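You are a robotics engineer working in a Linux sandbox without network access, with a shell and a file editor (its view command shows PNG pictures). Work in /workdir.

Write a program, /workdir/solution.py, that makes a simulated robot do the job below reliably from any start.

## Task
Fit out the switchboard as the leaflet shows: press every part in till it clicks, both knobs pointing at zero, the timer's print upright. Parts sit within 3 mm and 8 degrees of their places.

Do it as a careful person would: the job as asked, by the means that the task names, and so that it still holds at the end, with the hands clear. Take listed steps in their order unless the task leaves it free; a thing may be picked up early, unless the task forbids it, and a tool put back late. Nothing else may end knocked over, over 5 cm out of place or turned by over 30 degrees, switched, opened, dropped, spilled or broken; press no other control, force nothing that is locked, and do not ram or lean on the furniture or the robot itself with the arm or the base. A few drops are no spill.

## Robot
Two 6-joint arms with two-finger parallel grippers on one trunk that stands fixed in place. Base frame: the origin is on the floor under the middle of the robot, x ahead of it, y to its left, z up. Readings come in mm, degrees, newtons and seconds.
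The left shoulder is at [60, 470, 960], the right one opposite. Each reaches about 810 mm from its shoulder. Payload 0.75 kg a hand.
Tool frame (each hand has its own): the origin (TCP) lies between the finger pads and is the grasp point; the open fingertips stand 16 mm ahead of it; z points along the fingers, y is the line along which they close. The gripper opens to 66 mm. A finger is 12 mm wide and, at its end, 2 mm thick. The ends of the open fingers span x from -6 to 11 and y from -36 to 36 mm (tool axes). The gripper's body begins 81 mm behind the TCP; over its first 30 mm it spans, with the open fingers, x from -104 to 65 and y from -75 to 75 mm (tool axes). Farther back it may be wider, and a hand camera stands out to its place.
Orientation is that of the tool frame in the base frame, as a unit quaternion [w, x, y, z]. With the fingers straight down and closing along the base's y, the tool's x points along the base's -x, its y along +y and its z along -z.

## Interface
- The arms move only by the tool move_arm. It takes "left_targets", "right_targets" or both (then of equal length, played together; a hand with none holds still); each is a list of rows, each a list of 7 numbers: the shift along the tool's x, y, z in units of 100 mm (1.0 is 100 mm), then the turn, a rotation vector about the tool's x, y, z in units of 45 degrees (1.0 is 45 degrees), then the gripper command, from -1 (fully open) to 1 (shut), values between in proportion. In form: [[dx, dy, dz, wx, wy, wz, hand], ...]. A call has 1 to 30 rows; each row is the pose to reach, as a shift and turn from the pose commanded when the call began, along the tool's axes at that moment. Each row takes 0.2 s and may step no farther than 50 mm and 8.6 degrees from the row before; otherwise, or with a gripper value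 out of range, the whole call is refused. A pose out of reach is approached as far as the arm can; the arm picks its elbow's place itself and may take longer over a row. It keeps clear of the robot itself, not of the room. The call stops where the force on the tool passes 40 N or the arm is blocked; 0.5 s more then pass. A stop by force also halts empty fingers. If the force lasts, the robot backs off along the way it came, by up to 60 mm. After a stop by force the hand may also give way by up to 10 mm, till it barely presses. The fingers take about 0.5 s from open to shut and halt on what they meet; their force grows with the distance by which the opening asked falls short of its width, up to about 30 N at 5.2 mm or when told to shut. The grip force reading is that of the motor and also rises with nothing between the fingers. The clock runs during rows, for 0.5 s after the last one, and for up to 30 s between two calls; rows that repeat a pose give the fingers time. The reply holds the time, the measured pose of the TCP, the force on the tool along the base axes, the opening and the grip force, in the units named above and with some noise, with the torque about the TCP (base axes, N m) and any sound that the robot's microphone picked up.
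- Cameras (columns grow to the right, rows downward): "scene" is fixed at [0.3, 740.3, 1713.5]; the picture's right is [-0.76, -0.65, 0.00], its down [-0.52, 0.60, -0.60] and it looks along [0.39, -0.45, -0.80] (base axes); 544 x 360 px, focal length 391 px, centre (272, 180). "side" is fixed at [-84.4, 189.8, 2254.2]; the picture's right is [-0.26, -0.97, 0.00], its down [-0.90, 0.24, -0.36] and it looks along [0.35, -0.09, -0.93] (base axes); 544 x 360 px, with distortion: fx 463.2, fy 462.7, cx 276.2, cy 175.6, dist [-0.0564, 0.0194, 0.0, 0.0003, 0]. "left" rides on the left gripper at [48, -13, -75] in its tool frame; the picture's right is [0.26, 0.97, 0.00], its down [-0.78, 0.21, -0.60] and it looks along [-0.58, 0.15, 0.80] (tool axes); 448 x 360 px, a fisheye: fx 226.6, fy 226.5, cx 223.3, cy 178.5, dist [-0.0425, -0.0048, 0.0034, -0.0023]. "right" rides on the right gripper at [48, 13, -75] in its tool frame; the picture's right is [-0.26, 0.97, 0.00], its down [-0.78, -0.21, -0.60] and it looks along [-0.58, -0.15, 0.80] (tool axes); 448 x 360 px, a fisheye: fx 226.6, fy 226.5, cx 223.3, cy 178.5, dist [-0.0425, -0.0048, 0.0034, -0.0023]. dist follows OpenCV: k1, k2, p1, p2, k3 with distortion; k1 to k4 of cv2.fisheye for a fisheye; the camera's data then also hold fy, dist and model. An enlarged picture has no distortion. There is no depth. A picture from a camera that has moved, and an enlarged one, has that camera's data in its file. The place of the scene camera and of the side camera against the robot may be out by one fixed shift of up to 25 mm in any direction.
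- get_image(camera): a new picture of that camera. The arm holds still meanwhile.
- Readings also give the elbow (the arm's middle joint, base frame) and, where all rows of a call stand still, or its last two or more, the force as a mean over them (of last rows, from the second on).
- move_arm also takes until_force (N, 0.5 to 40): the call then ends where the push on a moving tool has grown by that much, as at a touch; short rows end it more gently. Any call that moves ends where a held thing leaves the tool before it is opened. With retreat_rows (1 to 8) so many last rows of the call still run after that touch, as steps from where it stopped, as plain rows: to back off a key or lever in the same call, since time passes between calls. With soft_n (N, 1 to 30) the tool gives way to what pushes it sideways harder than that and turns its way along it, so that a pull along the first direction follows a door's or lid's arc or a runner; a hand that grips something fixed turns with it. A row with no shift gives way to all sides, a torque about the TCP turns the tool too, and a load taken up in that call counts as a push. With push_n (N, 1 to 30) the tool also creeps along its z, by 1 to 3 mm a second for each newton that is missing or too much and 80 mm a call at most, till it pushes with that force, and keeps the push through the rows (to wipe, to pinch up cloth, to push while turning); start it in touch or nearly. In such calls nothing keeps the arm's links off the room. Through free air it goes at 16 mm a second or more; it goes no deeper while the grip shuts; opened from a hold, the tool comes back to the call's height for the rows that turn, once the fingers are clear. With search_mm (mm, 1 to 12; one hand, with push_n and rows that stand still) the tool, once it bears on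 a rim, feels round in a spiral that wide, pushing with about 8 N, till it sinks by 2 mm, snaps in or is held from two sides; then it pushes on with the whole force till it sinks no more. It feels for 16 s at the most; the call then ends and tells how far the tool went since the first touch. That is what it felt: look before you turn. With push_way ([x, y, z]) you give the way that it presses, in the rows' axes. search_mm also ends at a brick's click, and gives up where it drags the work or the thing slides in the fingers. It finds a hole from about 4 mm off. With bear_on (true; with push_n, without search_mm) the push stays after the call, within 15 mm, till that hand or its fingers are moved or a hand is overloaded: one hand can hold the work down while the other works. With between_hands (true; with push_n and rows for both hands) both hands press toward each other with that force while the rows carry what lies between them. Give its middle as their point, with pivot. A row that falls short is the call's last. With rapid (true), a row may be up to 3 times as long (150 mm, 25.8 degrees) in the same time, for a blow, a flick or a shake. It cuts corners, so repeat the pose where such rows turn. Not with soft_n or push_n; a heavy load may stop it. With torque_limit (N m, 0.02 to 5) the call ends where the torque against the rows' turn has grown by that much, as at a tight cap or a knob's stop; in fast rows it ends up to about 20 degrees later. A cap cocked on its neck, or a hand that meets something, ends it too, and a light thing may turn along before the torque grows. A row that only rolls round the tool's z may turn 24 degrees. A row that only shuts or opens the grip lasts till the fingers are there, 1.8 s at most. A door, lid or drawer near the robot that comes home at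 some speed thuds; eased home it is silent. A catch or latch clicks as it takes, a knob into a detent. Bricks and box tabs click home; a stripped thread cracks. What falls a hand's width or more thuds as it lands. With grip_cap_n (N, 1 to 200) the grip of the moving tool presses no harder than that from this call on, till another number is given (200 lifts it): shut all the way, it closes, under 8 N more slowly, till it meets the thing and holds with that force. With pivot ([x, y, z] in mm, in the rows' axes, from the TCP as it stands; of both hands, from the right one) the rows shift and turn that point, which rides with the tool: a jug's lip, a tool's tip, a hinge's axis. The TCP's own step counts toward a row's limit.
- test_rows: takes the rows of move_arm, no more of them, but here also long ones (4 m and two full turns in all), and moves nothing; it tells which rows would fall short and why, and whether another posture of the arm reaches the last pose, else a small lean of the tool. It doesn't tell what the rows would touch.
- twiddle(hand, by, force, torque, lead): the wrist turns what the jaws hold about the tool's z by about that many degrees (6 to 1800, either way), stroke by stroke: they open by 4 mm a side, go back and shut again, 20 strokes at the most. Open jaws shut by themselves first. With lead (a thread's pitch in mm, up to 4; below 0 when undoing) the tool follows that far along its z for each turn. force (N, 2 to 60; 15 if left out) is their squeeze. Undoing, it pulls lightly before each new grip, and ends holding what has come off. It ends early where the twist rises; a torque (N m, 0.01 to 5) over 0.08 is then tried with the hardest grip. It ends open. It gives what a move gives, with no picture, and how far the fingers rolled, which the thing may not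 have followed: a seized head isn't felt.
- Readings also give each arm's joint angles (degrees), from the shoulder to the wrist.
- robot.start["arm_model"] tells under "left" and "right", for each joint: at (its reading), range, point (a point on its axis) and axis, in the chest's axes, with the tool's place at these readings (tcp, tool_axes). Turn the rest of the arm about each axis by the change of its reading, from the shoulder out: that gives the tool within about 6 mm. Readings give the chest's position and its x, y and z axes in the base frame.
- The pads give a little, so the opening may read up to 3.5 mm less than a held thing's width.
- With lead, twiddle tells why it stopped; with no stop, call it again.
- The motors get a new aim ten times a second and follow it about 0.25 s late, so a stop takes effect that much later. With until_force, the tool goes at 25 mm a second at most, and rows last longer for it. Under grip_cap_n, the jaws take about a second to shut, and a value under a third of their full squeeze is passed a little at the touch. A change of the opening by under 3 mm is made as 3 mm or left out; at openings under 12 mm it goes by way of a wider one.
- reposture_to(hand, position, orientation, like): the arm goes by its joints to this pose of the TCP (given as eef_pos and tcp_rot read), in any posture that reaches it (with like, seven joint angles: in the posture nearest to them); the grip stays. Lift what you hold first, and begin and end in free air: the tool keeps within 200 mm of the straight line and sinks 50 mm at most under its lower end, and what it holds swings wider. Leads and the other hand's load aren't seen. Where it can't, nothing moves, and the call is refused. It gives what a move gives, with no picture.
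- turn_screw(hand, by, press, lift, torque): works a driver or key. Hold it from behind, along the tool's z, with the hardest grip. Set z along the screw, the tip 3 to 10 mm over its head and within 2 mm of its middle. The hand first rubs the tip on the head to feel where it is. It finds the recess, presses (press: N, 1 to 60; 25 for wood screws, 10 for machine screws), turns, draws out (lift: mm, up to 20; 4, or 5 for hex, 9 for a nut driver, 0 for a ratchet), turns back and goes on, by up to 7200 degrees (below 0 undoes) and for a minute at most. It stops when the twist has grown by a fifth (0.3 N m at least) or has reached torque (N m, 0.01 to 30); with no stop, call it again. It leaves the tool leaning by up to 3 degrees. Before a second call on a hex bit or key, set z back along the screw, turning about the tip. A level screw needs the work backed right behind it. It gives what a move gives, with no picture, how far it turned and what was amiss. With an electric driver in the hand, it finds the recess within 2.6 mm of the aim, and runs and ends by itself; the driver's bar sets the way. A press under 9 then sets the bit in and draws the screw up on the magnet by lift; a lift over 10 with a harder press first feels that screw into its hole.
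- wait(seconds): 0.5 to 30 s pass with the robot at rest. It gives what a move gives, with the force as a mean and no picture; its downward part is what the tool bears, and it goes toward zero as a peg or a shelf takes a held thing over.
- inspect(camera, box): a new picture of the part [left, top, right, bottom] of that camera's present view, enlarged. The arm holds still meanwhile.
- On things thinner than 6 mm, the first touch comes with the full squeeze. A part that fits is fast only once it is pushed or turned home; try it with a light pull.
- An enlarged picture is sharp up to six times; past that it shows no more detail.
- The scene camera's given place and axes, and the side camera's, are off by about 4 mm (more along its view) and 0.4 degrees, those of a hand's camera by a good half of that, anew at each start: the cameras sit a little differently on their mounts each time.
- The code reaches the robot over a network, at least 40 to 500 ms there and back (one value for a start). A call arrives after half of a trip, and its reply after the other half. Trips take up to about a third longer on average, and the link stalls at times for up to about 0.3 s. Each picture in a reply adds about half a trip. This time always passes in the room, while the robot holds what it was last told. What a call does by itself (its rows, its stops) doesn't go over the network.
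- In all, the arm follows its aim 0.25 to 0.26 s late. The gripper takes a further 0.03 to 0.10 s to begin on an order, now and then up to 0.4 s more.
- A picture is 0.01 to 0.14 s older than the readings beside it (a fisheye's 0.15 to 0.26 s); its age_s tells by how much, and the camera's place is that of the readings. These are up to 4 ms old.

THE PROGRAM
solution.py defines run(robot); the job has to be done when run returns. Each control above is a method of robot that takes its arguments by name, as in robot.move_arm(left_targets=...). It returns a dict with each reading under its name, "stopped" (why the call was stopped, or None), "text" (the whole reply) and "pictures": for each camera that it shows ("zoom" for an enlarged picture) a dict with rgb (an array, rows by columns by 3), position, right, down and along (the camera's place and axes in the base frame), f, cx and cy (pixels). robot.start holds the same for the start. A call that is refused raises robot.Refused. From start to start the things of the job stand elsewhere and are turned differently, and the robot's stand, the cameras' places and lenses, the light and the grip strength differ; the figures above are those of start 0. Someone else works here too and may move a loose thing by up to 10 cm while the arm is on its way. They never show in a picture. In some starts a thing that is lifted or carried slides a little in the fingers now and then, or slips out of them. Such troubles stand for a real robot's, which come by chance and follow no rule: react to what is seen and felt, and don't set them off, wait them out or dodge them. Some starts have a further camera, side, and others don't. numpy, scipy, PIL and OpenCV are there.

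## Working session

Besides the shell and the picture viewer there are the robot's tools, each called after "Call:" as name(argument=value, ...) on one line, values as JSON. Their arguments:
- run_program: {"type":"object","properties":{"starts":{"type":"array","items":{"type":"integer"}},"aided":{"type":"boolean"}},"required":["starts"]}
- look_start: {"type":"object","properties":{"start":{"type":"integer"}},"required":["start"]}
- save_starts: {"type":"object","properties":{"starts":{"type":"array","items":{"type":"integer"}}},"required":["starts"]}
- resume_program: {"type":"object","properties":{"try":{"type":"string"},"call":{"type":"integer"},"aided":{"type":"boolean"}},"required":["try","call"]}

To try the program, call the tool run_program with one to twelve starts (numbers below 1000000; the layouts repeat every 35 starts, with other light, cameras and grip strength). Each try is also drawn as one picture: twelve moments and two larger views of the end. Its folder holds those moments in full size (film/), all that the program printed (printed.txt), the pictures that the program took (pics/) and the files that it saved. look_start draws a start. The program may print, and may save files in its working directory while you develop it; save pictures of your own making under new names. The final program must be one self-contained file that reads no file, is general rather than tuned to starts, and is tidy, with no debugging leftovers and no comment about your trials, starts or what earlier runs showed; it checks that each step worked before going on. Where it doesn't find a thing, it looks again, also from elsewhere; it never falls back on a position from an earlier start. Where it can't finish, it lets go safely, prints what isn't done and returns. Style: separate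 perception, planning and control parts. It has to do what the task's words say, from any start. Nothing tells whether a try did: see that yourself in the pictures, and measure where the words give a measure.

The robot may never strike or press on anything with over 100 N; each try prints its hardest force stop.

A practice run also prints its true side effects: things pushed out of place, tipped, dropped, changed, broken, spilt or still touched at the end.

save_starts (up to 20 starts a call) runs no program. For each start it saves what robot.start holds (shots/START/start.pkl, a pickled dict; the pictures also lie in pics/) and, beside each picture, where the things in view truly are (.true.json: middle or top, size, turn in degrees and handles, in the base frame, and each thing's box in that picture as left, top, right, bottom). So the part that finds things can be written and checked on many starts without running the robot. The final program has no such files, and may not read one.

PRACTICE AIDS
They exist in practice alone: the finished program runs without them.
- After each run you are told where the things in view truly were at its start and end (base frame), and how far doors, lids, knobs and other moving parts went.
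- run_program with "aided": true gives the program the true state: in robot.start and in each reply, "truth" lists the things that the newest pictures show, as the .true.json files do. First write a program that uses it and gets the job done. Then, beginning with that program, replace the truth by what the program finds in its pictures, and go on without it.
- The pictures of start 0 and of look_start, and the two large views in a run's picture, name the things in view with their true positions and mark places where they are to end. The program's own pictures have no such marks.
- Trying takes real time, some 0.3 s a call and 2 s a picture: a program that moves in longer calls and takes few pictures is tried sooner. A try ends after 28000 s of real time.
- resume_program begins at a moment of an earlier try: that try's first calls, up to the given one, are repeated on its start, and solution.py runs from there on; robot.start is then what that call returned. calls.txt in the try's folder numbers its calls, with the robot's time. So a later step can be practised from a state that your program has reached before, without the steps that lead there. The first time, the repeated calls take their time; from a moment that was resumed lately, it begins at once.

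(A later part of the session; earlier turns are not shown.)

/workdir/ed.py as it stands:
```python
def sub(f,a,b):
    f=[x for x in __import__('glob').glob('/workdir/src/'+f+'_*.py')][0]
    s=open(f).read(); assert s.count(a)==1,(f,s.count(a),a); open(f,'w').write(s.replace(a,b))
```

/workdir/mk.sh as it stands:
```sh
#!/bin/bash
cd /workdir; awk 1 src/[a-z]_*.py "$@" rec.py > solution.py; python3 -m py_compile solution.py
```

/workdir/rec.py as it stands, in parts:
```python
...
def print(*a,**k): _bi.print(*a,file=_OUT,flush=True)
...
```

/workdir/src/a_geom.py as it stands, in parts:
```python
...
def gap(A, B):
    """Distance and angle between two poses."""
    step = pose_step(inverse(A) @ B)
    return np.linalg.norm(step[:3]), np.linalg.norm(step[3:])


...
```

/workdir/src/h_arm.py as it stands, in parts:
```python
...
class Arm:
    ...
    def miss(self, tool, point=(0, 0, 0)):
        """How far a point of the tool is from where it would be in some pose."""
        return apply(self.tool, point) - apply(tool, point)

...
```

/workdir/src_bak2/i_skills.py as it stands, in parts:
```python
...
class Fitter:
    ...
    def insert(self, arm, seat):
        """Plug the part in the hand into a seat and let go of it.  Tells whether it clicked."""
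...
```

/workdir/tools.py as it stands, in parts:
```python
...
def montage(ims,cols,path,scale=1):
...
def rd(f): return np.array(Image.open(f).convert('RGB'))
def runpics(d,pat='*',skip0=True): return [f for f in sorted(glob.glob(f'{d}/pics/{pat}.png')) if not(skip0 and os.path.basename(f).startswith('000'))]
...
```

View /workdir/v/a.png

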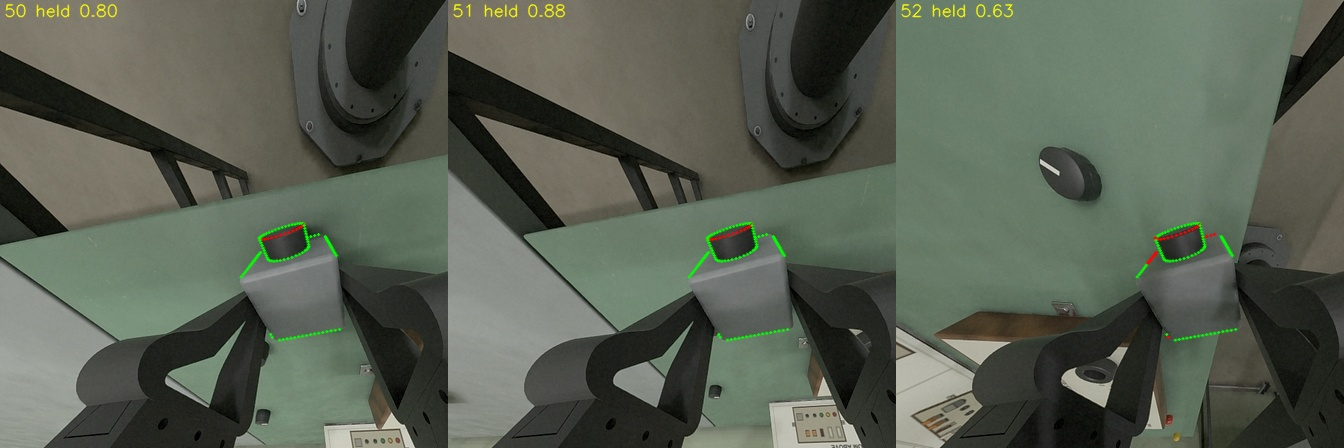

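```bash
cd /workdir && for f in 020_start44 025_start15 025_start20 029_start42 029_start56; do echo "## $f"; grep -n "^==\|held thing left\|slipped out" runs/$f/out.txt | grep -B3 "TROUBLE" | cut -c1-110; done; ls runs/029_start56/pics | head -20; cat sh2.py tools.py | head -60
```

```text
## 020_start44
19:== porcelain fuse left stops 0 twist 0 cost 3.1 width 58 z [-0.   0.8 -0.7] t=187
44:== porcelain fuse left stops 1 twist 0 cost 6.3 width 58 z [-0.  1. -0.] t=261
47:  TROUBLE stopped stopped in row 5 (left hand): the held thing left the tool; the commanded pose is now the
## 025_start15
21:== porcelain fuse left stops 1 rough  cost 11.1 width 58 z [0.3 0.7 0.6] t=177
29:== porcelain fuse left stops 1   cost 9.1 width 58 z [-0.   0.7 -0.7] t=234
39:== porcelain fuse right stops 0   cost 3.9 width 58 z [ 0.  -0.7 -0.8] t=280
46:  TROUBLE stopped in row 5 (right hand): the held thing left the tool; the commanded pose is now the measur
--
81:== porcelain fuse left stops 1   cost 9.4 width 58 z [-0.  1. -0.] t=489
91:== porcelain fuse right stops 0   cost 4.2 width 58 z [-0.   0.8 -0.7] t=539
110:== small fuse left stops 1   cost 8.5 width 28 z [ 0.  1. -0.] t=603
116:  TROUBLE stopped in row 6 (left hand): the held thing left the tool; the commanded pose is now the measur
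## 025_start20
46:== porcelain fuse left stops 1   cost 7.7 width 58 z [-0.   1.  -0.3] t=265
54:== porcelain fuse left stops 0   cost 4.0 width 58 z [-0.   0.8 -0.6] t=302
75:== small fuse left stops 1   cost 14.0 width 40 z [-0.3  1.  -0. ] t=350
82:  TROUBLE stopped in row 7 (left hand): the held thing left the tool; the commanded pose is now the measure
## 029_start42
20:== yellow lens left stops 1 rough   cost 9.2 width 22 z [ 0.3 -0.7 -0.6] t=192
27:== porcelain fuse left stops 0    cost 3.0 width 58 z [-0.   0.8 -0.7] t=242
47:== porcelain fuse right stops 1    cost 7.9 width 58 z [-0.  1. -0.] t=294
53:  TROUBLE stopped in row 6 (right hand): the held thing left the tool; the commanded pose is now the measur
## 029_start56
24:== green lens left stops 1 rough   cost 8.2 width 22 z [ 0.5 -0.2 -0.9] t=238
30:== porcelain fuse left stops 1    cost 6.0 width 58 z [-0.   1.   0.3] t=296
39:== porcelain fuse left stops 0    cost 2.7 width 58 z [-0.   0.8 -0.6] t=334
46:  TROUBLE stopped in row 8 (left hand): the held thing left the tool; the commanded pose is now the measure
000_left.json
000_left.png
000_right.json
000_right.png
000_scene.json
000_scene.png
000_side.json
000_side.png
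005_left.json
005_left.png
008_left.json
008_left.png
011_left.json
011_left.png
013_left.json
013_left.png
016_left.json
016_left.png
018_left.json
018_left.png
import sys
from tools import *
ims=[]
for a in sys.argv[1:]:
    r,ns=a.split(':'); d=glob.glob('runs/'+r.replace('_','_start'))[-1]
    ims+=[rd(f'{d}/d{int(n):03d}.jpg') for n in ns.split(',')]
montage(ims,min(4,len(ims)),'v/a.png',1 if len(ims)<=12 else .75)
import pickle, json, numpy as np, cv2, glob, os
from PIL import Image
def load(s): return pickle.load(open(f'/workdir/shots/{s}/start.pkl','rb'))
def truth(s):
    out={}
    for f in glob.glob(f'/workdir/shots/{s}/pics/*.true.json'):
        for t in json.load(open(f))['things']:
            out[(t['name'],tuple(t.get('centre',t.get('top',[]))))]=t
    return list(out.values())
def montage(ims,cols,path,scale=1):
    h=max(i.shape[0] for i in ims); w=max(i.shape[1] for i in ims)
    rows=(len(ims)+cols-1)//cols
    M=np.zeros((rows*h,cols*w,3),np.uint8)
    for k,i in enumerate(ims):
        if i.ndim==2: i=np.dstack([i]*3)
        M[k//cols*h:k//cols*h+i.shape[0],k%cols*w:k%cols*w+i.shape[1]]=i
    if scale!=1: M=cv2.resize(M,None,fx=scale,fy=scale,interpolation=cv2.INTER_CUBIC if scale>1 else cv2.INTER_AREA)
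    Image.fromarray(M).save(path)
def lastrun(k=1): return sorted(glob.glob('/workdir/runs/*'),key=lambda x:int(os.path.basename(x).split('_')[0]))[-k]
def rd(f): return np.array(Image.open(f).convert('RGB'))
def runpics(d,pat='*',skip0=True): return [f for f in sorted(glob.glob(f'{d}/pics/{pat}.png')) if not(skip0 and os.path.basename(f).startswith('000'))]
def runlog(d): return pickle.load(open(d+'/log.pkl','rb'))
```

```bash
cd /workdir && python3 - <<'E'
from ed import sub
sub('i', """            cocked = part.kind.round and arm.miss(tool, tips)[2] > 3.2      # a hard push would flip it off
""", """            square = error is not None and np.linalg.norm(error[:3] * (2, 2, 1)) < 3.5
            cocked = part.kind.round and not square and arm.miss(tool, tips)[2] > 3.2   # a hard push would flip it off
""")
sub('i', "error if support > 0.45 and np.linalg.norm(error[:2]) < 4", "error if support > 0.5 and np.linalg.norm(error[:2]) < 4")
sub('h', """            if gap(self.tool, tool)[0] < within:
                break
""", """            if gap(self.tool, tool)[0] < within or self.force[2] > 18:
                break
""")
E
./mk.sh; python3 - <<'E'
import glob,re,numpy as np
v=[]
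for f in glob.glob('/workdir/runs/02[5-9]*/out.txt'):
    for l in open(f):
        if l.strip().startswith('over'): pass
        if 'at pick' in l:
            x=re.findall(r'-?\d+\.\d*',l); v.append([float(a) for a in x[:6]])
v=np.array(v); print(len(v),np.percentile(v[:,5],[5,50,90,97,100]))
E
```

```text
307 [-5.     3.     4.6    6.882 18.6  ]
```

Call:
run_program(starts=[70,72,73,74,75,78,79,80,81,82,84,86], aided=true)

```text
start 70: the program ran to its end; ended at 1569 s after 948 calls; force stops 2, the hardest at 55 N; side effects: none; picture: runs/030_start70/film.png
truly, at the start (base frame, mm): porcelain fuse middle [412.0, 271.0, 752.0], turned 6.0 degrees; porcelain fuse middle [373.0, 173.0, 752.0], turned -12.0 degrees; small fuse middle [510.0, 240.0, 750.0], turned -21.0 degrees; relay middle [353.0, -15.0, 751.0], turned -115.0 degrees; relay middle [662.0, -404.0, 751.0], turned -76.0 degrees; timer middle [374.0, -298.0, 762.0], turned 88.0 degrees; red lamp lens middle [602.0, 345.0, 750.0], turned -178.0 degrees; yellow lamp lens middle [546.0, 162.0, 750.0], turned -118.0 degrees; green lamp lens middle [712.0, 228.0, 750.0], turned -171.0 degrees; heat knob middle [518.0, -278.0, 750.0], turned 77.0 degrees; heat knob middle [577.0, -296.0, 750.0], turned 0.0 degrees; switchboard leaflet middle [738.0, -131.0, 873.0], turned -94.0 degrees
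truly, at the end (base frame, mm): porcelain fuse middle [560.0, 81.0, 802.0], turned 90.0 degrees; porcelain fuse middle [560.0, 20.0, 802.0], turned 90.0 degrees; small fuse middle [560.0, -40.0, 803.0], turned -90.0 degrees; relay middle [560.0, -95.0, 808.0], turned -90.0 degrees; relay middle [560.0, -144.0, 808.0], turned -90.0 degrees; timer middle [460.0, -180.0, 811.0], turned -89.0 degrees; red lamp lens middle [411.0, 85.0, 790.0], turned 3.0 degrees; yellow lamp lens middle [455.0, 32.0, 795.0], turned -177.0 degrees; green lamp lens middle [455.0, -16.0, 795.0], turned -171.0 degrees; heat knob middle [455.0, -67.0, 793.0], turned -90.0 degrees; heat knob middle [455.0, -123.0, 793.0], turned -90.0 degrees

start 72: the program ran to its end; ended at 1030 s after 608 calls; force stops 0; side effects: none; picture: runs/030_start72/film.png
truly, at the start (base frame, mm): porcelain fuse middle [305.0, 49.0, 752.0], turned -54.0 degrees; porcelain fuse middle [522.0, 408.0, 752.0], turned -51.0 degrees; small fuse middle [627.0, 224.0, 750.0], turned -170.0 degrees; relay middle [578.0, -331.0, 751.0], turned -21.0 degrees; relay middle [286.0, -85.0, 751.0], turned -9.0 degrees; timer middle [407.0, -251.0, 762.0], turned -55.0 degrees; red lamp lens middle [416.0, 399.0, 750.0], turned 66.0 degrees; yellow lamp lens middle [290.0, 173.0, 750.0], turned -109.0 degrees; green lamp lens middle [409.0, 309.0, 750.0], turned -47.0 degrees; heat knob middle [549.0, -186.0, 750.0], turned 0.0 degrees; heat knob middle [540.0, -244.0, 750.0], turned -146.0 degrees; switchboard leaflet middle [747.0, -36.0, 873.0], turned -94.0 degrees
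truly, at the end (base frame, mm): porcelain fuse middle [510.0, 120.0, 802.0], turned 90.0 degrees; porcelain fuse middle [510.0, 180.0, 802.0], turned 90.0 degrees; small fuse middle [510.0, 60.0, 803.0], turned 90.0 degrees; relay middle [510.0, 5.0, 808.0], turned -90.0 degrees; relay middle [510.0, -45.0, 808.0], turned -90.0 degrees; timer middle [410.0, -80.0, 811.0], turned -90.0 degrees; red lamp lens middle [405.0, 180.0, 795.0], turned -56.0 degrees; yellow lamp lens middle [405.0, 132.0, 795.0], turned 161.0 degrees; green lamp lens middle [405.0, 84.0, 795.0], turned -179.0 degrees; heat knob middle [405.0, -23.0, 793.0], turned -90.0 degrees; heat knob middle [405.0, 33.0, 793.0], turned -90.0 degrees

start 73: the program ran to its end; ended at 960 s after 622 calls; force stops 0; side effects: none; picture: runs/030_start73/film.png
truly, at the start (base frame, mm): porcelain fuse middle [657.0, 327.0, 752.0], turned -161.0 degrees; porcelain fuse middle [382.0, 146.0, 752.0], turned -156.0 degrees; small fuse middle [498.0, 258.0, 750.0], turned 144.0 degrees; relay middle [304.0, -151.0, 751.0], turned 161.0 degrees; relay middle [328.0, -316.0, 751.0], turned -138.0 degrees; timer middle [388.0, -402.0, 762.0], turned -140.0 degrees; red lamp lens middle [558.0, 224.0, 750.0], turned 97.0 degrees; yellow lamp lens middle [369.0, 318.0, 750.0], turned 30.0 degrees; green lamp lens middle [539.0, 175.0, 750.0], turned -61.0 degrees; heat knob middle [400.0, -328.0, 750.0], turned -140.0 degrees; heat knob middle [543.0, -302.0, 750.0], turned -142.0 degrees; switchboard leaflet middle [726.0, 53.0, 873.0], turned -89.0 degrees
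truly, at the end (base frame, mm): porcelain fuse middle [510.0, 21.0, 802.0], turned 90.0 degrees; porcelain fuse middle [510.0, 80.0, 802.0], turned 90.0 degrees; small fuse middle [510.0, -39.0, 802.0], turned 90.0 degrees; relay middle [510.0, -94.0, 808.0], turned -90.0 degrees; relay middle [510.0, -144.0, 808.0], turned -90.0 degrees; timer middle [410.0, -180.0, 811.0], turned -90.0 degrees; red lamp lens middle [405.0, 80.0, 795.0], turned -43.0 degrees; yellow lamp lens middle [405.0, 32.0, 795.0], turned 140.0 degrees; green lamp lens middle [405.0, -16.0, 795.0], turned -91.0 degrees; heat knob middle [405.0, -67.0, 793.0], turned -89.0 degrees; heat knob middle [405.0, -123.0, 793.0], turned -89.0 degrees

start 74: the program ran to its end; ended at 1110 s after 676 calls; force stops 0; side effects: none; picture: runs/030_start74/film.png
truly, at the start (base frame, mm): porcelain fuse middle [342.0, 362.0, 752.0], turned -71.0 degrees; porcelain fuse middle [295.0, 202.0, 752.0], turned 133.0 degrees; small fuse middle [577.0, 261.0, 750.0], turned 160.0 degrees; relay middle [352.0, -176.0, 751.0], turned -146.0 degrees; relay middle [416.0, -195.0, 751.0], turned 104.0 degrees; timer middle [352.0, -302.0, 762.0], turned 87.0 degrees; red lamp lens middle [334.0, 290.0, 750.0], turned 92.0 degrees; yellow lamp lens middle [631.0, 343.0, 750.0], turned 18.0 degrees; green lamp lens middle [498.0, 431.0, 750.0], turned 147.0 degrees; heat knob middle [577.0, -176.0, 750.0], turned -22.0 degrees; heat knob middle [493.0, -192.0, 750.0], turned -32.0 degrees
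truly, at the end (base frame, mm): porcelain fuse middle [510.0, 181.0, 802.0], turned 90.0 degrees; porcelain fuse middle [510.0, 121.0, 802.0], turned 90.0 degrees; small fuse middle [510.0, 61.0, 802.0], turned 90.0 degrees; relay middle [510.0, -45.0, 808.0], turned -90.0 degrees; relay middle [510.0, 6.0, 808.0], turned -90.0 degrees; timer middle [410.0, -80.0, 811.0], turned -90.0 degrees; red lamp lens middle [405.0, 180.0, 795.0], turned 123.0 degrees; yellow lamp lens middle [405.0, 132.0, 795.0], turned 64.0 degrees; green lamp lens middle [405.0, 84.0, 795.0], turned -153.0 degrees; heat knob middle [405.0, -23.0, 793.0], turned -90.0 degrees; heat knob middle [405.0, 33.0, 793.0], turned -91.0 degrees
truly, parts that move: light switch rocker turns from -7 (shut) to 7 (open) degrees: 7 at the start, 7 to 7 on the way, 7 at the end

start 75: the program ran to its end; ended at 1247 s after 753 calls; force stops 0; side effects: none; picture: runs/030_start75/film.png
truly, at the start (base frame, mm): porcelain fuse middle [348.0, 29.0, 752.0], turned -87.0 degrees; porcelain fuse middle [391.0, 221.0, 752.0], turned -52.0 degrees; small fuse middle [538.0, 253.0, 750.0], turned 120.0 degrees; relay middle [670.0, -318.0, 751.0], turned 50.0 degrees; relay middle [479.0, -352.0, 751.0], turned 170.0 degrees; timer middle [367.0, -369.0, 762.0], turned -63.0 degrees; red lamp lens middle [658.0, 353.0, 750.0], turned 46.0 degrees; yellow lamp lens middle [714.0, 368.0, 750.0], turned 75.0 degrees; green lamp lens middle [594.0, 336.0, 750.0], turned -62.0 degrees; heat knob middle [536.0, -264.0, 750.0], turned 57.0 degrees; heat knob middle [643.0, -413.0, 750.0], turned -20.0 degrees
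truly, at the end (base frame, mm): porcelain fuse middle [560.0, 70.0, 802.0], turned 90.0 degrees; porcelain fuse middle [560.0, 130.0, 802.0], turned 90.0 degrees; small fuse middle [560.0, 10.0, 802.0], turned 89.0 degrees; relay middle [560.0, -94.0, 808.0], turned -90.0 degrees; relay middle [560.0, -45.0, 808.0], turned -90.0 degrees; timer middle [460.0, -130.0, 811.0], turned -90.0 degrees; red lamp lens middle [455.0, 130.0, 795.0], turned -29.0 degrees; yellow lamp lens middle [455.0, 82.0, 795.0], turned 91.0 degrees; green lamp lens middle [455.0, 34.0, 795.0], turned -57.0 degrees; heat knob middle [455.0, -17.0, 793.0], turned -90.0 degrees; heat knob middle [455.0, -73.0, 793.0], turned -90.0 degrees

start 78: the program ran to its end; ended at 1310 s after 752 calls; force stops 0; side effects: none; picture: runs/030_start78/film.png
truly, at the start (base frame, mm): porcelain fuse middle [584.0, 191.0, 752.0], turned 30.0 degrees; porcelain fuse middle [361.0, 265.0, 752.0], turned 116.0 degrees; small fuse middle [445.0, 217.0, 750.0], turned -137.0 degrees; relay middle [300.0, -2.0, 751.0], turned 67.0 degrees; relay middle [584.0, -334.0, 751.0], turned 64.0 degrees; timer middle [367.0, -404.0, 762.0], turned -45.0 degrees; red lamp lens middle [660.0, 262.0, 750.0], turned -117.0 degrees; yellow lamp lens middle [599.0, -80.0, 750.0], turned 22.0 degrees; green lamp lens middle [488.0, 332.0, 750.0], turned -147.0 degrees; heat knob middle [524.0, -321.0, 750.0], turned 179.0 degrees; heat knob middle [443.0, -367.0, 750.0], turned -161.0 degrees
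truly, at the end (base frame, mm): porcelain fuse middle [510.0, 20.0, 802.0], turned 91.0 degrees; porcelain fuse middle [510.0, 81.0, 802.0], turned 90.0 degrees; small fuse middle [510.0, -40.0, 802.0], turned 90.0 degrees; relay middle [509.0, -145.0, 809.0], turned -90.0 degrees; relay middle [509.0, -95.0, 809.0], turned -90.0 degrees; timer middle [410.0, -180.0, 811.0], turned -90.0 degrees; red lamp lens middle [405.0, 80.0, 795.0], turned -103.0 degrees; yellow lamp lens middle [405.0, 32.0, 795.0], turned 106.0 degrees; green lamp lens middle [405.0, -16.0, 795.0], turned 46.0 degrees; heat knob middle [405.0, -67.0, 793.0], turned -89.0 degrees; heat knob middle [405.0, -123.0, 793.0], turned -89.0 degrees
truly, parts that move: light switch rocker turns from -7 (shut) to 7 (open) degrees: 7 at the start, 7 to 7 on the way, 7 at the end

start 79: the program ran to its end; ended at 1198 s after 617 calls; force stops 0; side effects: none; picture: runs/030_start79/film.png
truly, at the start (base frame, mm): porcelain fuse middle [485.0, 220.0, 752.0], turned -60.0 degrees; porcelain fuse middle [455.0, 324.0, 752.0], turned -164.0 degrees; small fuse middle [641.0, 325.0, 750.0], turned -139.0 degrees; relay middle [527.0, -260.0, 751.0], turned -8.0 degrees; relay middle [426.0, -230.0, 751.0], turned 5.0 degrees; timer middle [508.0, -350.0, 762.0], turned 18.0 degrees; red lamp lens middle [628.0, 191.0, 750.0], turned -140.0 degrees; yellow lamp lens middle [351.0, 216.0, 750.0], turned 123.0 degrees; green lamp lens middle [351.0, 117.0, 750.0], turned -152.0 degrees; heat knob middle [552.0, -207.0, 750.0], turned 146.0 degrees; heat knob middle [618.0, -280.0, 750.0], turned -176.0 degrees
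truly, at the end (base frame, mm): porcelain fuse middle [560.0, 70.0, 803.0], turned 90.0 degrees; porcelain fuse middle [560.0, 131.0, 802.0], turned 90.0 degrees; small fuse middle [560.0, 10.0, 802.0], turned 90.0 degrees; relay middle [560.0, -95.0, 808.0], turned -90.0 degrees; relay middle [560.0, -44.0, 808.0], turned -90.0 degrees; timer middle [460.0, -130.0, 811.0], turned -90.0 degrees; red lamp lens middle [455.0, 130.0, 795.0], turned 176.0 degrees; yellow lamp lens middle [455.0, 82.0, 795.0], turned -147.0 degrees; green lamp lens middle [455.0, 34.0, 795.0], turned -172.0 degrees; heat knob middle [455.0, -73.0, 793.0], turned -90.0 degrees; heat knob middle [455.0, -17.0, 793.0], turned -90.0 degrees

start 80: the program ran to its end; ended at 1128 s after 592 calls; force stops 0; side effects: none; picture: runs/030_start80/film.png
truly, at the start (base frame, mm): porcelain fuse middle [397.0, 117.0, 752.0], turned 18.0 degrees; porcelain fuse middle [469.0, 244.0, 752.0], turned -103.0 degrees; small fuse middle [548.0, 88.0, 750.0], turned -5.0 degrees; relay middle [526.0, -354.0, 751.0], turned -5.0 degrees; relay middle [410.0, -490.0, 751.0], turned -12.0 degrees; timer middle [537.0, -440.0, 762.0], turned -119.0 degrees; red lamp lens middle [596.0, 281.0, 750.0], turned -166.0 degrees; yellow lamp lens middle [545.0, 193.0, 750.0], turned 36.0 degrees; green lamp lens middle [350.0, -81.0, 750.0], turned 159.0 degrees; heat knob middle [601.0, -356.0, 750.0], turned 127.0 degrees; heat knob middle [621.0, -478.0, 750.0], turned 86.0 degrees; switchboard leaflet middle [747.0, -12.0, 873.0], turned -95.0 degrees
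truly, at the end (base frame, mm): porcelain fuse middle [560.0, -29.0, 802.0], turned 90.0 degrees; porcelain fuse middle [560.0, 31.0, 802.0], turned 90.0 degrees; small fuse middle [560.0, -91.0, 803.0], turned -90.0 degrees; relay middle [560.0, -195.0, 808.0], turned -90.0 degrees; relay middle [560.0, -145.0, 808.0], turned -90.0 degrees; timer middle [460.0, -230.0, 811.0], turned -90.0 degrees; red lamp lens middle [455.0, 30.0, 795.0], turned 120.0 degrees; yellow lamp lens middle [455.0, -18.0, 795.0], turned 67.0 degrees; green lamp lens middle [455.0, -66.0, 795.0], turned -64.0 degrees; heat knob middle [455.0, -117.0, 793.0], turned -90.0 degrees; heat knob middle [455.0, -173.0, 793.0], turned -90.0 degrees

start 81: the program ran to its end; ended at 1098 s after 661 calls; force stops 0; side effects: none; picture: runs/030_start81/film.png
truly, at the start (base frame, mm): porcelain fuse middle [356.0, 340.0, 752.0], turned 110.0 degrees; porcelain fuse middle [541.0, 300.0, 752.0], turned -164.0 degrees; small fuse middle [464.0, 286.0, 750.0], turned -150.0 degrees; relay middle [328.0, -324.0, 751.0], turned 15.0 degrees; relay middle [446.0, -290.0, 751.0], turned -154.0 degrees; timer middle [328.0, -436.0, 762.0], turned 43.0 degrees; red lamp lens middle [540.0, 157.0, 750.0], turned -91.0 degrees; yellow lamp lens middle [301.0, 187.0, 750.0], turned 13.0 degrees; green lamp lens middle [680.0, 290.0, 750.0], turned 175.0 degrees; heat knob middle [535.0, -275.0, 750.0], turned 72.0 degrees; heat knob middle [595.0, -361.0, 750.0], turned -127.0 degrees; switchboard leaflet middle [702.0, -93.0, 873.0], turned -91.0 degrees
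truly, at the end (base frame, mm): porcelain fuse middle [510.0, 21.0, 802.0], turned 90.0 degrees; porcelain fuse middle [510.0, 80.0, 802.0], turned 90.0 degrees; small fuse middle [510.0, -39.0, 802.0], turned 90.0 degrees; relay middle [510.0, -95.0, 808.0], turned -89.0 degrees; relay middle [510.0, -145.0, 808.0], turned -90.0 degrees; timer middle [410.0, -180.0, 811.0], turned -89.0 degrees; red lamp lens middle [405.0, 80.0, 795.0], turned 89.0 degrees; yellow lamp lens middle [405.0, 32.0, 795.0], turned 136.0 degrees; green lamp lens middle [405.0, -16.0, 795.0], turned 116.0 degrees; heat knob middle [405.0, -67.0, 793.0], turned -90.0 degrees; heat knob middle [405.0, -123.0, 793.0], turned -89.0 degrees
truly, parts that move: light switch rocker turns from -7 (shut) to 7 (open) degrees: 7 at the start, 7 to 7 on the way, 7 at the end

start 82: the program ran to its end; ended at 1022 s after 613 calls; force stops 0; side effects: none; picture: runs/030_start82/film.png
truly, at the start (base frame, mm): porcelain fuse middle [438.0, 255.0, 752.0], turned -134.0 degrees; porcelain fuse middle [367.0, 385.0, 752.0], turned 180.0 degrees; small fuse middle [556.0, 134.0, 750.0], turned -3.0 degrees; relay middle [552.0, -244.0, 751.0], turned 110.0 degrees; relay middle [522.0, -378.0, 751.0], turned 89.0 degrees; timer middle [344.0, -368.0, 762.0], turned 59.0 degrees; red lamp lens middle [553.0, 402.0, 750.0], turned 93.0 degrees; yellow lamp lens middle [669.0, 322.0, 750.0], turned 5.0 degrees; green lamp lens middle [258.0, 156.0, 750.0], turned 79.0 degrees; heat knob middle [543.0, -169.0, 750.0], turned 138.0 degrees; heat knob middle [418.0, -342.0, 750.0], turned -94.0 degrees; switchboard leaflet middle [708.0, -9.0, 873.0], turned -94.0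 degrees
truly, at the end (base frame, mm): porcelain fuse middle [460.0, 131.0, 802.0], turned 90.0 degrees; porcelain fuse middle [460.0, 71.0, 803.0], turned 90.0 degrees; small fuse middle [460.0, 11.0, 802.0], turned 90.0 degrees; relay middle [460.0, -94.0, 808.0], turned -90.0 degrees; relay middle [460.0, -45.0, 808.0], turned -90.0 degrees; timer middle [360.0, -130.0, 811.0], turned -90.0 degrees; red lamp lens middle [355.0, 130.0, 795.0], turned 79.0 degrees; yellow lamp lens middle [355.0, 82.0, 795.0], turned 50.0 degrees; green lamp lens middle [355.0, 34.0, 795.0], turned 94.0 degrees; heat knob middle [355.0, -73.0, 793.0], turned -90.0 degrees; heat knob middle [355.0, -17.0, 793.0], turned -90.0 degrees
truly, parts that move: light switch rocker turns from -7 (shut) to 7 (open) degrees: 7 at the start, 7 to 7 on the way, 7 at the end

start 84: the program ran to its end; ended at 1208 s after 695 calls; force stops 0; side effects: none; picture: runs/030_start84/film.png
truly, at the start (base frame, mm): porcelain fuse middle [411.0, -94.0, 752.0], turned 26.0 degrees; porcelain fuse middle [400.0, 97.0, 752.0], turned 169.0 degrees; small fuse middle [655.0, 150.0, 750.0], turned 30.0 degrees; relay middle [438.0, -330.0, 751.0], turned 51.0 degrees; relay middle [530.0, -303.0, 753.0], turned -139.0 degrees; timer middle [492.0, -446.0, 762.0], turned -170.0 degrees; red lamp lens middle [468.0, 164.0, 750.0], turned 48.0 degrees; yellow lamp lens middle [444.0, 247.0, 750.0], turned 161.0 degrees; green lamp lens middle [412.0, 16.0, 750.0], turned 33.0 degrees; heat knob middle [659.0, -424.0, 750.0], turned 91.0 degrees; heat knob middle [632.0, -349.0, 750.0], turned -1.0 degrees
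truly, at the end (base frame, mm): porcelain fuse middle [610.0, -30.0, 802.0], turned 90.0 degrees; porcelain fuse middle [610.0, 30.0, 802.0], turned -90.0 degrees; small fuse middle [610.0, -90.0, 802.0], turned 90.0 degrees; relay middle [610.0, -145.0, 808.0], turned -90.0 degrees; relay middle [610.0, -195.0, 808.0], turned -90.0 degrees; timer middle [510.0, -230.0, 811.0], turned -90.0 degrees; red lamp lens middle [505.0, 30.0, 795.0], turned 108.0 degrees; yellow lamp lens middle [505.0, -18.0, 795.0], turned 56.0 degrees; green lamp lens middle [505.0, -66.0, 795.0], turned 33.0 degrees; heat knob middle [505.0, -173.0, 793.0], turned -90.0 degrees; heat knob middle [505.0, -117.0, 793.0], turned -90.0 degrees

start 86: the program ran to its end; ended at 873 s after 578 calls; force stops 0; side effects: none; picture: runs/030_start86/film.png
truly, at the start (base frame, mm): porcelain fuse middle [446.0, 284.0, 752.0], turned 35.0 degrees; porcelain fuse middle [302.0, 246.0, 752.0], turned 57.0 degrees; small fuse middle [553.0, 387.0, 750.0], turned 16.0 degrees; relay middle [487.0, -262.0, 751.0], turned 5.0 degrees; relay middle [484.0, -362.0, 751.0], turned -84.0 degrees; timer middle [543.0, -375.0, 762.0], turned 91.0 degrees; red lamp lens middle [464.0, 400.0, 750.0], turned -126.0 degrees; yellow lamp lens middle [334.0, 338.0, 750.0], turned 31.0 degrees; green lamp lens middle [548.0, 84.0, 750.0], turned -81.0 degrees; heat knob middle [619.0, -208.0, 750.0], turned 153.0 degrees; heat knob middle [598.0, -278.0, 750.0], turned 67.0 degrees; switchboard leaflet middle [708.0, 42.0, 873.0], turned -90.0 degrees
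truly, at the end (base frame, mm): porcelain fuse middle [460.0, 71.0, 803.0], turned 90.0 degrees; porcelain fuse middle [460.0, 130.0, 802.0], turned 90.0 degrees; small fuse middle [460.0, 10.0, 802.0], turned 90.0 degrees; relay middle [460.0, -45.0, 808.0], turned -90.0 degrees; relay middle [460.0, -95.0, 808.0], turned -89.0 degrees; timer middle [360.0, -130.0, 811.0], turned -90.0 degrees; red lamp lens middle [355.0, 130.0, 795.0], turned 99.0 degrees; yellow lamp lens middle [355.0, 82.0, 795.0], turned -134.0 degrees; green lamp lens middle [355.0, 34.0, 795.0], turned -94.0 degrees; heat knob middle [355.0, -73.0, 793.0], turned -89.0 degrees; heat knob middle [355.0, -17.0, 793.0], turned -89.0 degrees
truly, parts that move: light switch rocker turns from -7 (shut) to 7 (open) degrees: 7 at the start, 7 to 7 on the way, 7 at the end
```

```bash
cd /workdir && for d in runs/030_*; do echo "## $d"; grep -h "TROUBLE\|drag\|rough\|pop\|thud" $d/out.txt | cut -c1-130; done; awk '/== red lens/{f=1} /== yellow/{f=0} f' runs/030_start70/out.txt | cut -c1-150 | head -120
```

```text
## runs/030_start70
== red lens left stops 1 rough  doubtful cost 2.3 width 23 z [ 0.  0. -1.] t=771
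  TROUBLE the fingers didn't shut on the part c477
== red lens left stops 1 rough  doubtful cost 2.3 width 23 z [ 0.  0. -1.] t=802
  TROUBLE the fingers didn't shut on the part c492
== red lens left stops 1 rough  doubtful cost 2.4 width 23 z [ 0. -0. -1.] t=831
  TROUBLE the fingers didn't shut on the part c507
== red lens left stops 1 rough  doubtful cost 2.4 width 23 z [ 0. -0. -1.] t=854
  TROUBLE the fingers didn't shut on the part c522
== red lens left stops 1 rough  doubtful cost 2.5 width 23 z [ 0. -0. -1.] t=879
  TROUBLE the fingers didn't shut on the part c536
== red lens left stops 1 rough  doubtful cost 2.6 width 23 z [ 0. -0. -1.] t=909
  TROUBLE stopped in row 6 (left hand): the force on the tool passed its limit at 55 N (the readings are from after the stop); the
== red lens left stops 1 rough  doubtful cost 3.3 width 23 z [ 0.  0. -1.] t=944
  TROUBLE the fingers didn't shut on the part c570
== red lens left stops 1 rough  doubtful cost 3.3 width 23 z [ 0.  0. -1.] t=965
  TROUBLE the fingers didn't shut on the part c588
== red lens left stops 1 rough  doubtful cost 4.4 width 23 z [ 0. -0. -1.] t=996
  TROUBLE the fingers didn't shut on the part c606
== red lens left stops 1 rough  doubtful cost 5.6 width 23 z [ 0.5  0.3 -0.8] t=1023
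  TROUBLE the fingers didn't shut on the part c622
== red lens left stops 1 rough  doubtful cost 5.6 width 23 z [ 0.2 -0.4 -0.9] t=1266
  TROUBLE the fingers didn't shut on the part c794
== red lens left stops 1 rough  doubtful cost 5.7 width 23 z [-0.3 -0.5 -0.8] t=1292
  TROUBLE the fingers didn't shut on the part c807
== red lens left stops 1 rough  doubtful cost 5.7 width 23 z [-0.3 -0.5 -0.8] t=1313
  TROUBLE the fingers didn't shut on the part c821
== red lens left stops 1 rough  doubtful cost 6.0 width 23 z [ 0.6 -0.1 -0.8] t=1337
  TROUBLE the fingers didn't shut on the part c837
== red lens left stops 1 rough  doubtful cost 6.1 width 23 z [ 0.6 -0.1 -0.8] t=1363
  TROUBLE the fingers didn't shut on the part c849
== red lens left stops 1 rough  doubtful cost 6.2 width 23 z [ 0.1 -0.6 -0.8] t=1385
  TROUBLE the fingers didn't shut on the part c862
== red lens left stops 1 rough  doubtful cost 6.4 width 23 z [ 0.4  0.2 -0.9] t=1408
  TROUBLE the fingers didn't shut on the part c874
== red lens right stops 1 rough  doubtful cost 6.9 width 23 z [ 0.3  0.5 -0.8] t=1429
  TROUBLE the fingers didn't shut on the part c892
== red lens right stops 1 rough  doubtful cost 7.4 width 23 z [ 0.5  0.3 -0.8] t=1462
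  TROUBLE the fingers didn't shut on the part c908
== red lens right stops 1 rough  doubtful cost 7.5 width 23 z [ 0.1  0.6 -0.8] t=1489
  TROUBLE the fingers didn't shut on the part c920
== red lens left stops 1 rough  doubtful cost 8.2 width 23 z [ 0.3 -0.3 -0.9] t=1515
  TROUBLE the fingers didn't shut on the part c934
== red lens left stops 1 rough  doubtful cost 8.8 width 23 z [-0.1 -0.2 -1. ] t=1542
  TROUBLE the fingers didn't shut on the part c946
## runs/030_start72
## runs/030_start73
      heard pop
## runs/030_start74
  TROUBLE the part doesn't go in c484
## runs/030_start75
  TROUBLE the part lies wrongly in the fingers c182
  TROUBLE stopped in row 5 (right hand): the held thing left the tool; the commanded pose is now the measured one c425
== green lens left stops 1 rough  doubtful cost 3.7 width 23 z [ 0.1 -0.2 -1. ] t=1038
## runs/030_start78
== yellow lens right stops 1 rough   cost 2.7 width 22 z [ 0.4 -0.  -0.9] t=207
  TROUBLE the fingers didn't shut on the part c103
== yellow lens right stops 1 rough drag  cost 3.1 width 14 z [ 0.5  0.2 -0.8] t=287
== yellow lens right stops 1 rough   cost 2.4 width 22 z [ 0.4  0.1 -0.9] t=327
  TROUBLE stopped in row 5 (left hand): the held thing left the tool; the commanded pose is now the measured one c190
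## runs/030_start79
## runs/030_start80
== small fuse left stops 1 rough   cost 6.6 width 12 z [0.3 0.9 0.2] t=346
  TROUBLE the part lies wrongly in the fingers c538
## runs/030_start81
  TROUBLE stopped in row 5 (left hand): the held thing left the tool; the commanded pose is now the measured one c99
  TROUBLE the part doesn't go in c478
## runs/030_start82
## runs/030_start84
  TROUBLE the part isn't where it was c443
## runs/030_start86
== red lens left stops 0    cost -0.3 width 23 z [ 0.2  0.  -1. ] t=678
[66 c402]    see 0.92 [-0.3  0.7 -3.5] 0.5 err [-5.6 12.2 -3.8] tilt 0/0
    at pick [-1.4 -0.5  0.4] [-13.7   3.3   6.1]
    width 21.9 23
[67 c411]    held 21.9 0.73 [ 0.6  0.5  0.7  0.5 -0.1 -0. ]
[68 c413]    held 21.9 0.86 [0. 0. 0. 0. 0. 0.]
[69 c415]    held 21.9 0.74 [0. 0. 0. 0. 0. 0.]
[70 c418]    held 21.9 0.77 [0. 0. 0. 0. 0. 0.]
    board 0.55 [-0.4  0.7  0.8 -0.2  0.8  0. ]
    over [-1.3  0.6  2.3]
    down [-0.8 -1.3 -1.6] [-5.3  5.7  2.2]
    rub -1.2 0.0 1.5 [-0.7  3.5 -2.8] [ 1.  -0.9  6. ]
    trial 5/0 [ 2.1  2.7 -3. ] [ 4.1 -4.1 13.6]
    trial 5/0 [ 2.1  2.7 -3. ] [ 3.  -2.3 14.2]
    trial 4/3 [ 2.1  2.3 -3.4] [-2.3  2.5  9.6]
    trial 5/0 [ 2.1  2.3 -3.4] [-4.8  4.9 10. ]
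    trial 4/4 [ 3.1  1.6 -3.4] [-1.  -0.2  8.9]
    trial 5/0 [ 3.1  1.8 -3.4] [-3.9  4.8  7.8]
[71 c433]    held 22.0 0.76 [0. 0. 0. 0. 0. 0.]
    board 0.57 [-0.2 -0.3  1.2 -0.4  0.4  0. ]
    over [-3.2  0.9  2.8]
    down [ 0.9 -0.4  3. ] [-2.8  2.3  2. ]
    rub -3.0 0.0 1.5 [-4.4  6.2 -0.8] [-3.4 -1.   1.3]
    rub -2.4 0.6 1.5 [-4.8 -4.5 -3.1] [-10.4   2.8   3.7]
    trial 5/0 [-6.2 -1.3 -3.8] [ 1. -2. 11.]
[72 c443]    held 21.9 0.74 [0. 0. 0. 0. 0. 0.]
    stands [-5.  -4.1  6.2  0.1 -0.2 -0.3]
    push 12 [ 0.  -0.3  6. ] [ 1.9 -1.8 15.8]
    push 16 [-0.1 -0.3  5.8] [-1.4  1.  17.6]
    push 20 [-0.2 -0.6  5.5] [ 3.4 -2.8 22.4]
    push 23 [-0.3 -0.6  5.4] [-4.7  4.5 20.4]
  press left [ 0.1 -0.1 -1. ]
    board 0.60 [-0.7  0.2 -0.5  0.3  0.1 -0. ]
[73 c453]    seat 0.52 [-0.8 -1.1 -4.   1.  -0.5  0. ]
    push 8 [ -2.5   4.  -10.5] [-3.6  4.2  5.8]
== red lens left stops 1 rough  doubtful cost 2.3 width 23 z [ 0.  0. -1.] t=771
    board 0.43 [-0.1 -0.1  0.5 -0.1  0.4 -0.1]
[74 c465]    seat 0.41 [ 0.8  1.  -3.4  0.4  1.2 -0. ]
    at pick [-0.1  0.   0. ] [ 1.2 -0.9 -4.5]
    width 0.0 23
  TROUBLE the fingers didn't shut on the part c477
[75 c480]  study yellow lens left [544.8 171.7 749.7] 0.88 err [-1.4  9.9 -2.2] tilt 0/0 True
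== red lens left stops 1 rough  doubtful cost 2.3 width 23 z [ 0.  0. -1.] t=802
    board 0.60 [-0.6  0.6 -1.1  0.2  0.3  0.1]
[76 c483]    seat 0.63 [-0.6 -1.9 -0.5  3.6 -1.5 -0. ]
    at pick [-0.5 -0.8  0.1] [-10.7   9.8   1.1]
    width 15.6 23
  TROUBLE the fingers didn't shut on the part c492
[77 c495]  study yellow lens left [544.6 171.9 749.7] 0.88 err [-1.   9.6 -2.1] tilt 0/0 True
== red lens left stops 1 rough  doubtful cost 2.4 width 23 z [ 0. -0. -1.] t=831
      travel miss [-0.  -2.   1.6 -0.  -0.5 -0.2]
    board 0.53 [-0.6  0.3 -0.2 -0.1  0.2 -0. ]
[78 c499]    seat 0.40 [-0.3  1.6  1.7 -0.6  0.1 -0. ]
    at pick [-0.7 -0.3  0.2] [0.5 0.1 1.9]
    width 14.5 23
  TROUBLE the fingers didn't shut on the part c507
[79 c510]  study yellow lens left [545.  171.6 749.7] 0.88 err [-1.2  9.9 -1.7] tilt 0/0 True
== red lens left stops 1 rough  doubtful cost 2.4 width 23 z [ 0. -0. -1.] t=854
    board 0.59 [-0.4  0.6 -0.3  0.2  0.2 -0. ]
[80 c513]    seat 0.35 [-1.3  0.8 -0.1 -0.9 -0.2 -0. ]
    at pick [-0.4 -0.5  1. ] [ 2.1 -2.   3.2]
    width 14.3 23
  TROUBLE the fingers didn't shut on the part c522
[81 c525]  study yellow lens left [544.8 171.9 749.7] 0.88 err [-1.2  9.6 -2.3] tilt 0/0 True
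== red lens left stops 1 rough  doubtful cost 2.5 width 23 z [ 0. -0. -1.] t=879
    board 0.64 [-1.4  0.1  0.4 -0.3 -0.2 -0.1]
[82 c528]    seat 0.39 [ 0.4 -1.3 -4.7  0.8  0.3 -0. ]
    at pick [-0.7 -0.1  0.8] [ 2.4 -1.3  2.7]
    width 13.8 23
  TROUBLE the fingers didn't shut on the part c536
[83 c539]  study yellow lens left [544.8 171.6 749.7] 0.88 err [-1.3  9.8 -2.3] tilt 0/0 True
== red lens left stops 1 rough  doubtful cost 2.6 width 23 z [ 0. -0. -1.] t=909
    board 0.67 [-0.8 -0.3 -0.8 -0.3  0.3 -0.2]
[84 c542]    seat 0.66 [ 2.  -0.3 -3.2 -0.1  3.5 -0. ]
    at pick [0.1 0.1 0.1] [ 2.1 -2.3  3.2]
    width 26.5 23
       []
  TROUBLE stopped in row 6 (left hand): the force on the tool passed its limit at 55 N (the readings are from after the stop); the commanded pose is n
       []
[85 c560]  study yellow lens left [544.7 171.8 749.7] 0.88 err [-1.3  9.7 -2.4] tilt 0/0 True
== red lens left stops 1 rough  doubtful cost 3.3 width 23 z [ 0.  0. -1.] t=944
    board 0.56 [-1.   0.   0.1 -0.1 -0.1 -0. ]
[86 c563]    seat 0.30 [ 1.3  0.5 -1.6 -0.9 -0.2  0. ]
    at pick [-0.7 -0.4  0.2] [-0.9  1.2  3.4]
    width 15.2 23
  TROUBLE the fingers didn't shut on the part c570
[87 c573]  study yellow lens left [544.7 171.7 749.7] 0.88 err [-1.3  9.6 -2.3] tilt 0/0 True
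== red lens left stops 1 rough  doubtful cost 3.3 width 23 z [ 0.  0. -1.] t=965
    board 0.69 [-0.5  0.9 -0.7  0.1  0.3  0.1]
[88 c576]    seat 0.45 [-1.3 -0.3 -5.6  0.4  0.3  0. ]
    at pick [ 0.  -0.   1.2] [ 2.  -2.7  2.6]
    width 13.3 23
  TROUBLE the fingers didn't shut on the part c588
[89 c591]  study yellow lens left [544.7 171.6 749.7] 0.88 err [-1.2  9.7 -2.1] tilt 0/0 True
== red lens left stops 1 rough  doubtful cost 4.4 width 23 z [ 0. -0. -1.] t=996
    board 0.52 [-0.8  0.5 -0.3 -0.2 -0.4 -0.1]
[90 c594]    seat 0.37 [-1.5  1.4  6.4  0.4 -2.2  0. ]
    at pick [ 0.8 -0.8  1.5] [ 6.5 -6.9 -2.6]
    width 0.0 23
  TROUBLE the fingers didn't shut on the part c606
[91 c609]  study yellow lens left [544.8 171.7 749.7] 0.88 err [-1.3  9.4 -2.2] tilt 0/0 True
== red lens left stops 1 rough  doubtful cost 5.6 width 23 z [ 0.5  0.3 -0.8] t=1023
    board 0.45 [-0.1 -0.4  0.   0.3  0.4 -0.1]
[92 c612]    seat 0.95 [-1.5  0.6 -1.9 -0.6 -1.4  0. ]
    at pick [ 0.3 -1.1 -0.8] [ 2.5 -2.9  1.4]
    width 15.7 23
  TROUBLE the fingers didn't shut on the part c622
[93 c625]  study yellow lens left [544.7 171.4 749.7] 0.88 err [-1.3  9.6 -2.3] tilt 0/0 True
== red lens left stops 1 rough  doubtful cost 5.6 width 23 z [ 0.2 -0.4 -0.9] t=1266
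    board 0.45 [-1.5 -0.2  0.3 -0.7 -0.2 -0.3]
[123 c785]    seat 0.98 [ 0.5 -0.3  0.2  0.2  0.6  0. ]
    at pick [ 1.4  0.3 -0.2] [-1.5  1.7  2.3]
    width 15.6 23
  TROUBLE the fingers didn't shut on the part c794
== red lens left stops 1 rough  doubtful cost 5.7 width 23 z [-0.3 -0.5 -0.8] t=1292
    board 0.45 [-1.4  0.4 -0.3  0.1  0.4 -0.1]
[124 c798]    seat 0.87 [ 0.5  0.5 -1.2 -0.4  0.4  0. ]
    at pick [ 1.  -0.8  0.7] [0.7 0.1 1.9]
    width 15.7 23
  TROUBLE the fingers didn't shut on the part c807
```

```bash
cd /workdir && cat > t80.py <<'E'
import glob,re,numpy as np,collections
np.set_printoptions(precision=1,suppress=True,linewidth=200)
rows=collections.defaultdict(list)
for d in sorted(glob.glob('runs/0[2-9]*_start*')):
    if d<'runs/025': continue
    L=open(d+'/out.txt').read().split('\n'); cur=''
    for i,l in enumerate(L):
        if l.startswith('=='): cur='lens' if 'lens' in l else l.split()[1]
        if l.strip().startswith('stands'):
            e=np.array([float(x) for x in re.findall(r'-?\d+\.\d*',l)]); h=[];click=False
            for m in L[i+1:i+8]:
                if 'heard' in m and 'snap' in m: click=True
                elif m.strip().startswith('push'): h.append(float(re.findall(r'-?\d+\.\d*',m)[2]))
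                else: break
            rows[cur].append((d[5:],e,h,click))
for k,v in rows.items():
    ok=[r for r in v if r[3]]
    print(k,len(v),'clicked',len(ok),'lateral',np.percentile([np.hypot(*r[1][:2]) for r in ok],[50,90,97,100]),'z',np.percentile([r[1][2] for r in ok],[0,50,90,100]),'first push',np.percentile([r[2][0] for r in ok if r[2]],[0,50,90,100]))
    for r in v:
        if not r[3] and r[2]: print('    ',r[0],r[1][:3],r[2])
E
python3 t80.py; python3 - <<'E'
import sys; sys.path.insert(0,'/workdir')
from tools import *
f=runpics('/workdir/runs/030_start70')[:16]
montage([rd(x) for x in f],4,'/workdir/v/a.png',1)
print([os.path.basename(x) for x in f])
E
```

```text
porcelain 62 clicked 61 lateral [0.6 1.  1.5 1.8] z [4.3 5.9 6.7 7.2] first push [0.  3.8 5.  5.3]
     025_start13 [ 0.1 -0.5  6.1] [3.3, 0.9, 0.7, 0.7]
small 31 clicked 31 lateral [0.5 0.8 0.9 0.9] z [3.8 6.  7.5 7.9] first push [-0.4  3.7  5.2  5.5]
relay 61 clicked 60 lateral [0.6 1.  1.7 1.9] z [4.1 5.3 5.8 6. ] first push [2.3 4.5 5.  5.4]
     030_start78 [-0.1 -0.2  5.3] [4.5, 3.5, 2.4, -0.1]
timer 31 clicked 30 lateral [0.7 1.5 1.6 1.7] z [0.3 2.1 4.4 4.9] first push [-0.7  0.2  1.4  1.6]
     026_start27 [-0.5 -0.1  1.9] [0.8, 0.4, -0.4, -0.6]
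lens 94 clicked 79 lateral [0.7 1.2 1.5 1.9] z [-0.8  2.2  4.3  6.3] first push [-2.7 -0.2  0.9  1.6]
     025_start1 [0.6 0.3 2.4] [1.5, 1.3, 1.1, 0.1]
     025_start15 [-0.1 -0.7  0.2] [-0.9, -1.2, -1.2, -1.3]
     025_start15 [0.5 0.4 0.2] [-1.7, -1.9, -2.0, -2.1]
     025_start20 [-0.4 -0.3  3.7] [0.3, 0.1, -0.7, -4.4]
     029_start42 [-0.5 -0.5  4.3] [1.4, 1.2, 0.1, -0.2]
     029_start62 [ 1.1 -1.1  2.5] [-0.2, -0.5, -1.1, -1.1]
     029_start62 [-0.6 -0.8  3.4] [0.4, 0.1, -0.2, -0.2]
     029_start62 [-0.7 -1.   1.2] [-0.4, -0.7, -1.2, -1.2]
     029_start62 [ 0.9 -0.4  2.3] [-0.5, -1.0, -1.3, -1.3]
     029_start67 [-0.7 -0.1  1.6] [-1.1, -1.1, -1.1, -1.0]
     030_start70 [-5.  -4.1  6.2] [6.0, 5.8, 5.5, 5.4]
     030_start72 [ 0.5 -0.7  1.4] [-0.7, -0.8, -1.0, -1.0]
     030_start72 [ 0.3 -0.2  0.3] [-0.8, -1.0, -1.1, -1.1]
     030_start73 [ 1.1 -0.3  1.5] [0.5, 0.2, -0.3, -0.3]
     030_start75 [-2.1  1.1  4.3] [-0.5, -0.6, -1.6, -1.9]
knob 60 clicked 60 lateral [0.5 1.  1.1 1.2] z [0.1 2.8 4.7 5.4] first push [-1.6 -0.1  0.7  1.5]
['005_left.png', '008_left.png', '010_left.png', '013_left.png', '015_left.png', '018_left.png', '020_left.png', '023_left.png', '027_right.png', '030_right.png', '032_right.png', '035_right.png', '038_right.png', '040_right.png', '043_right.png', '045_right.png']
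```

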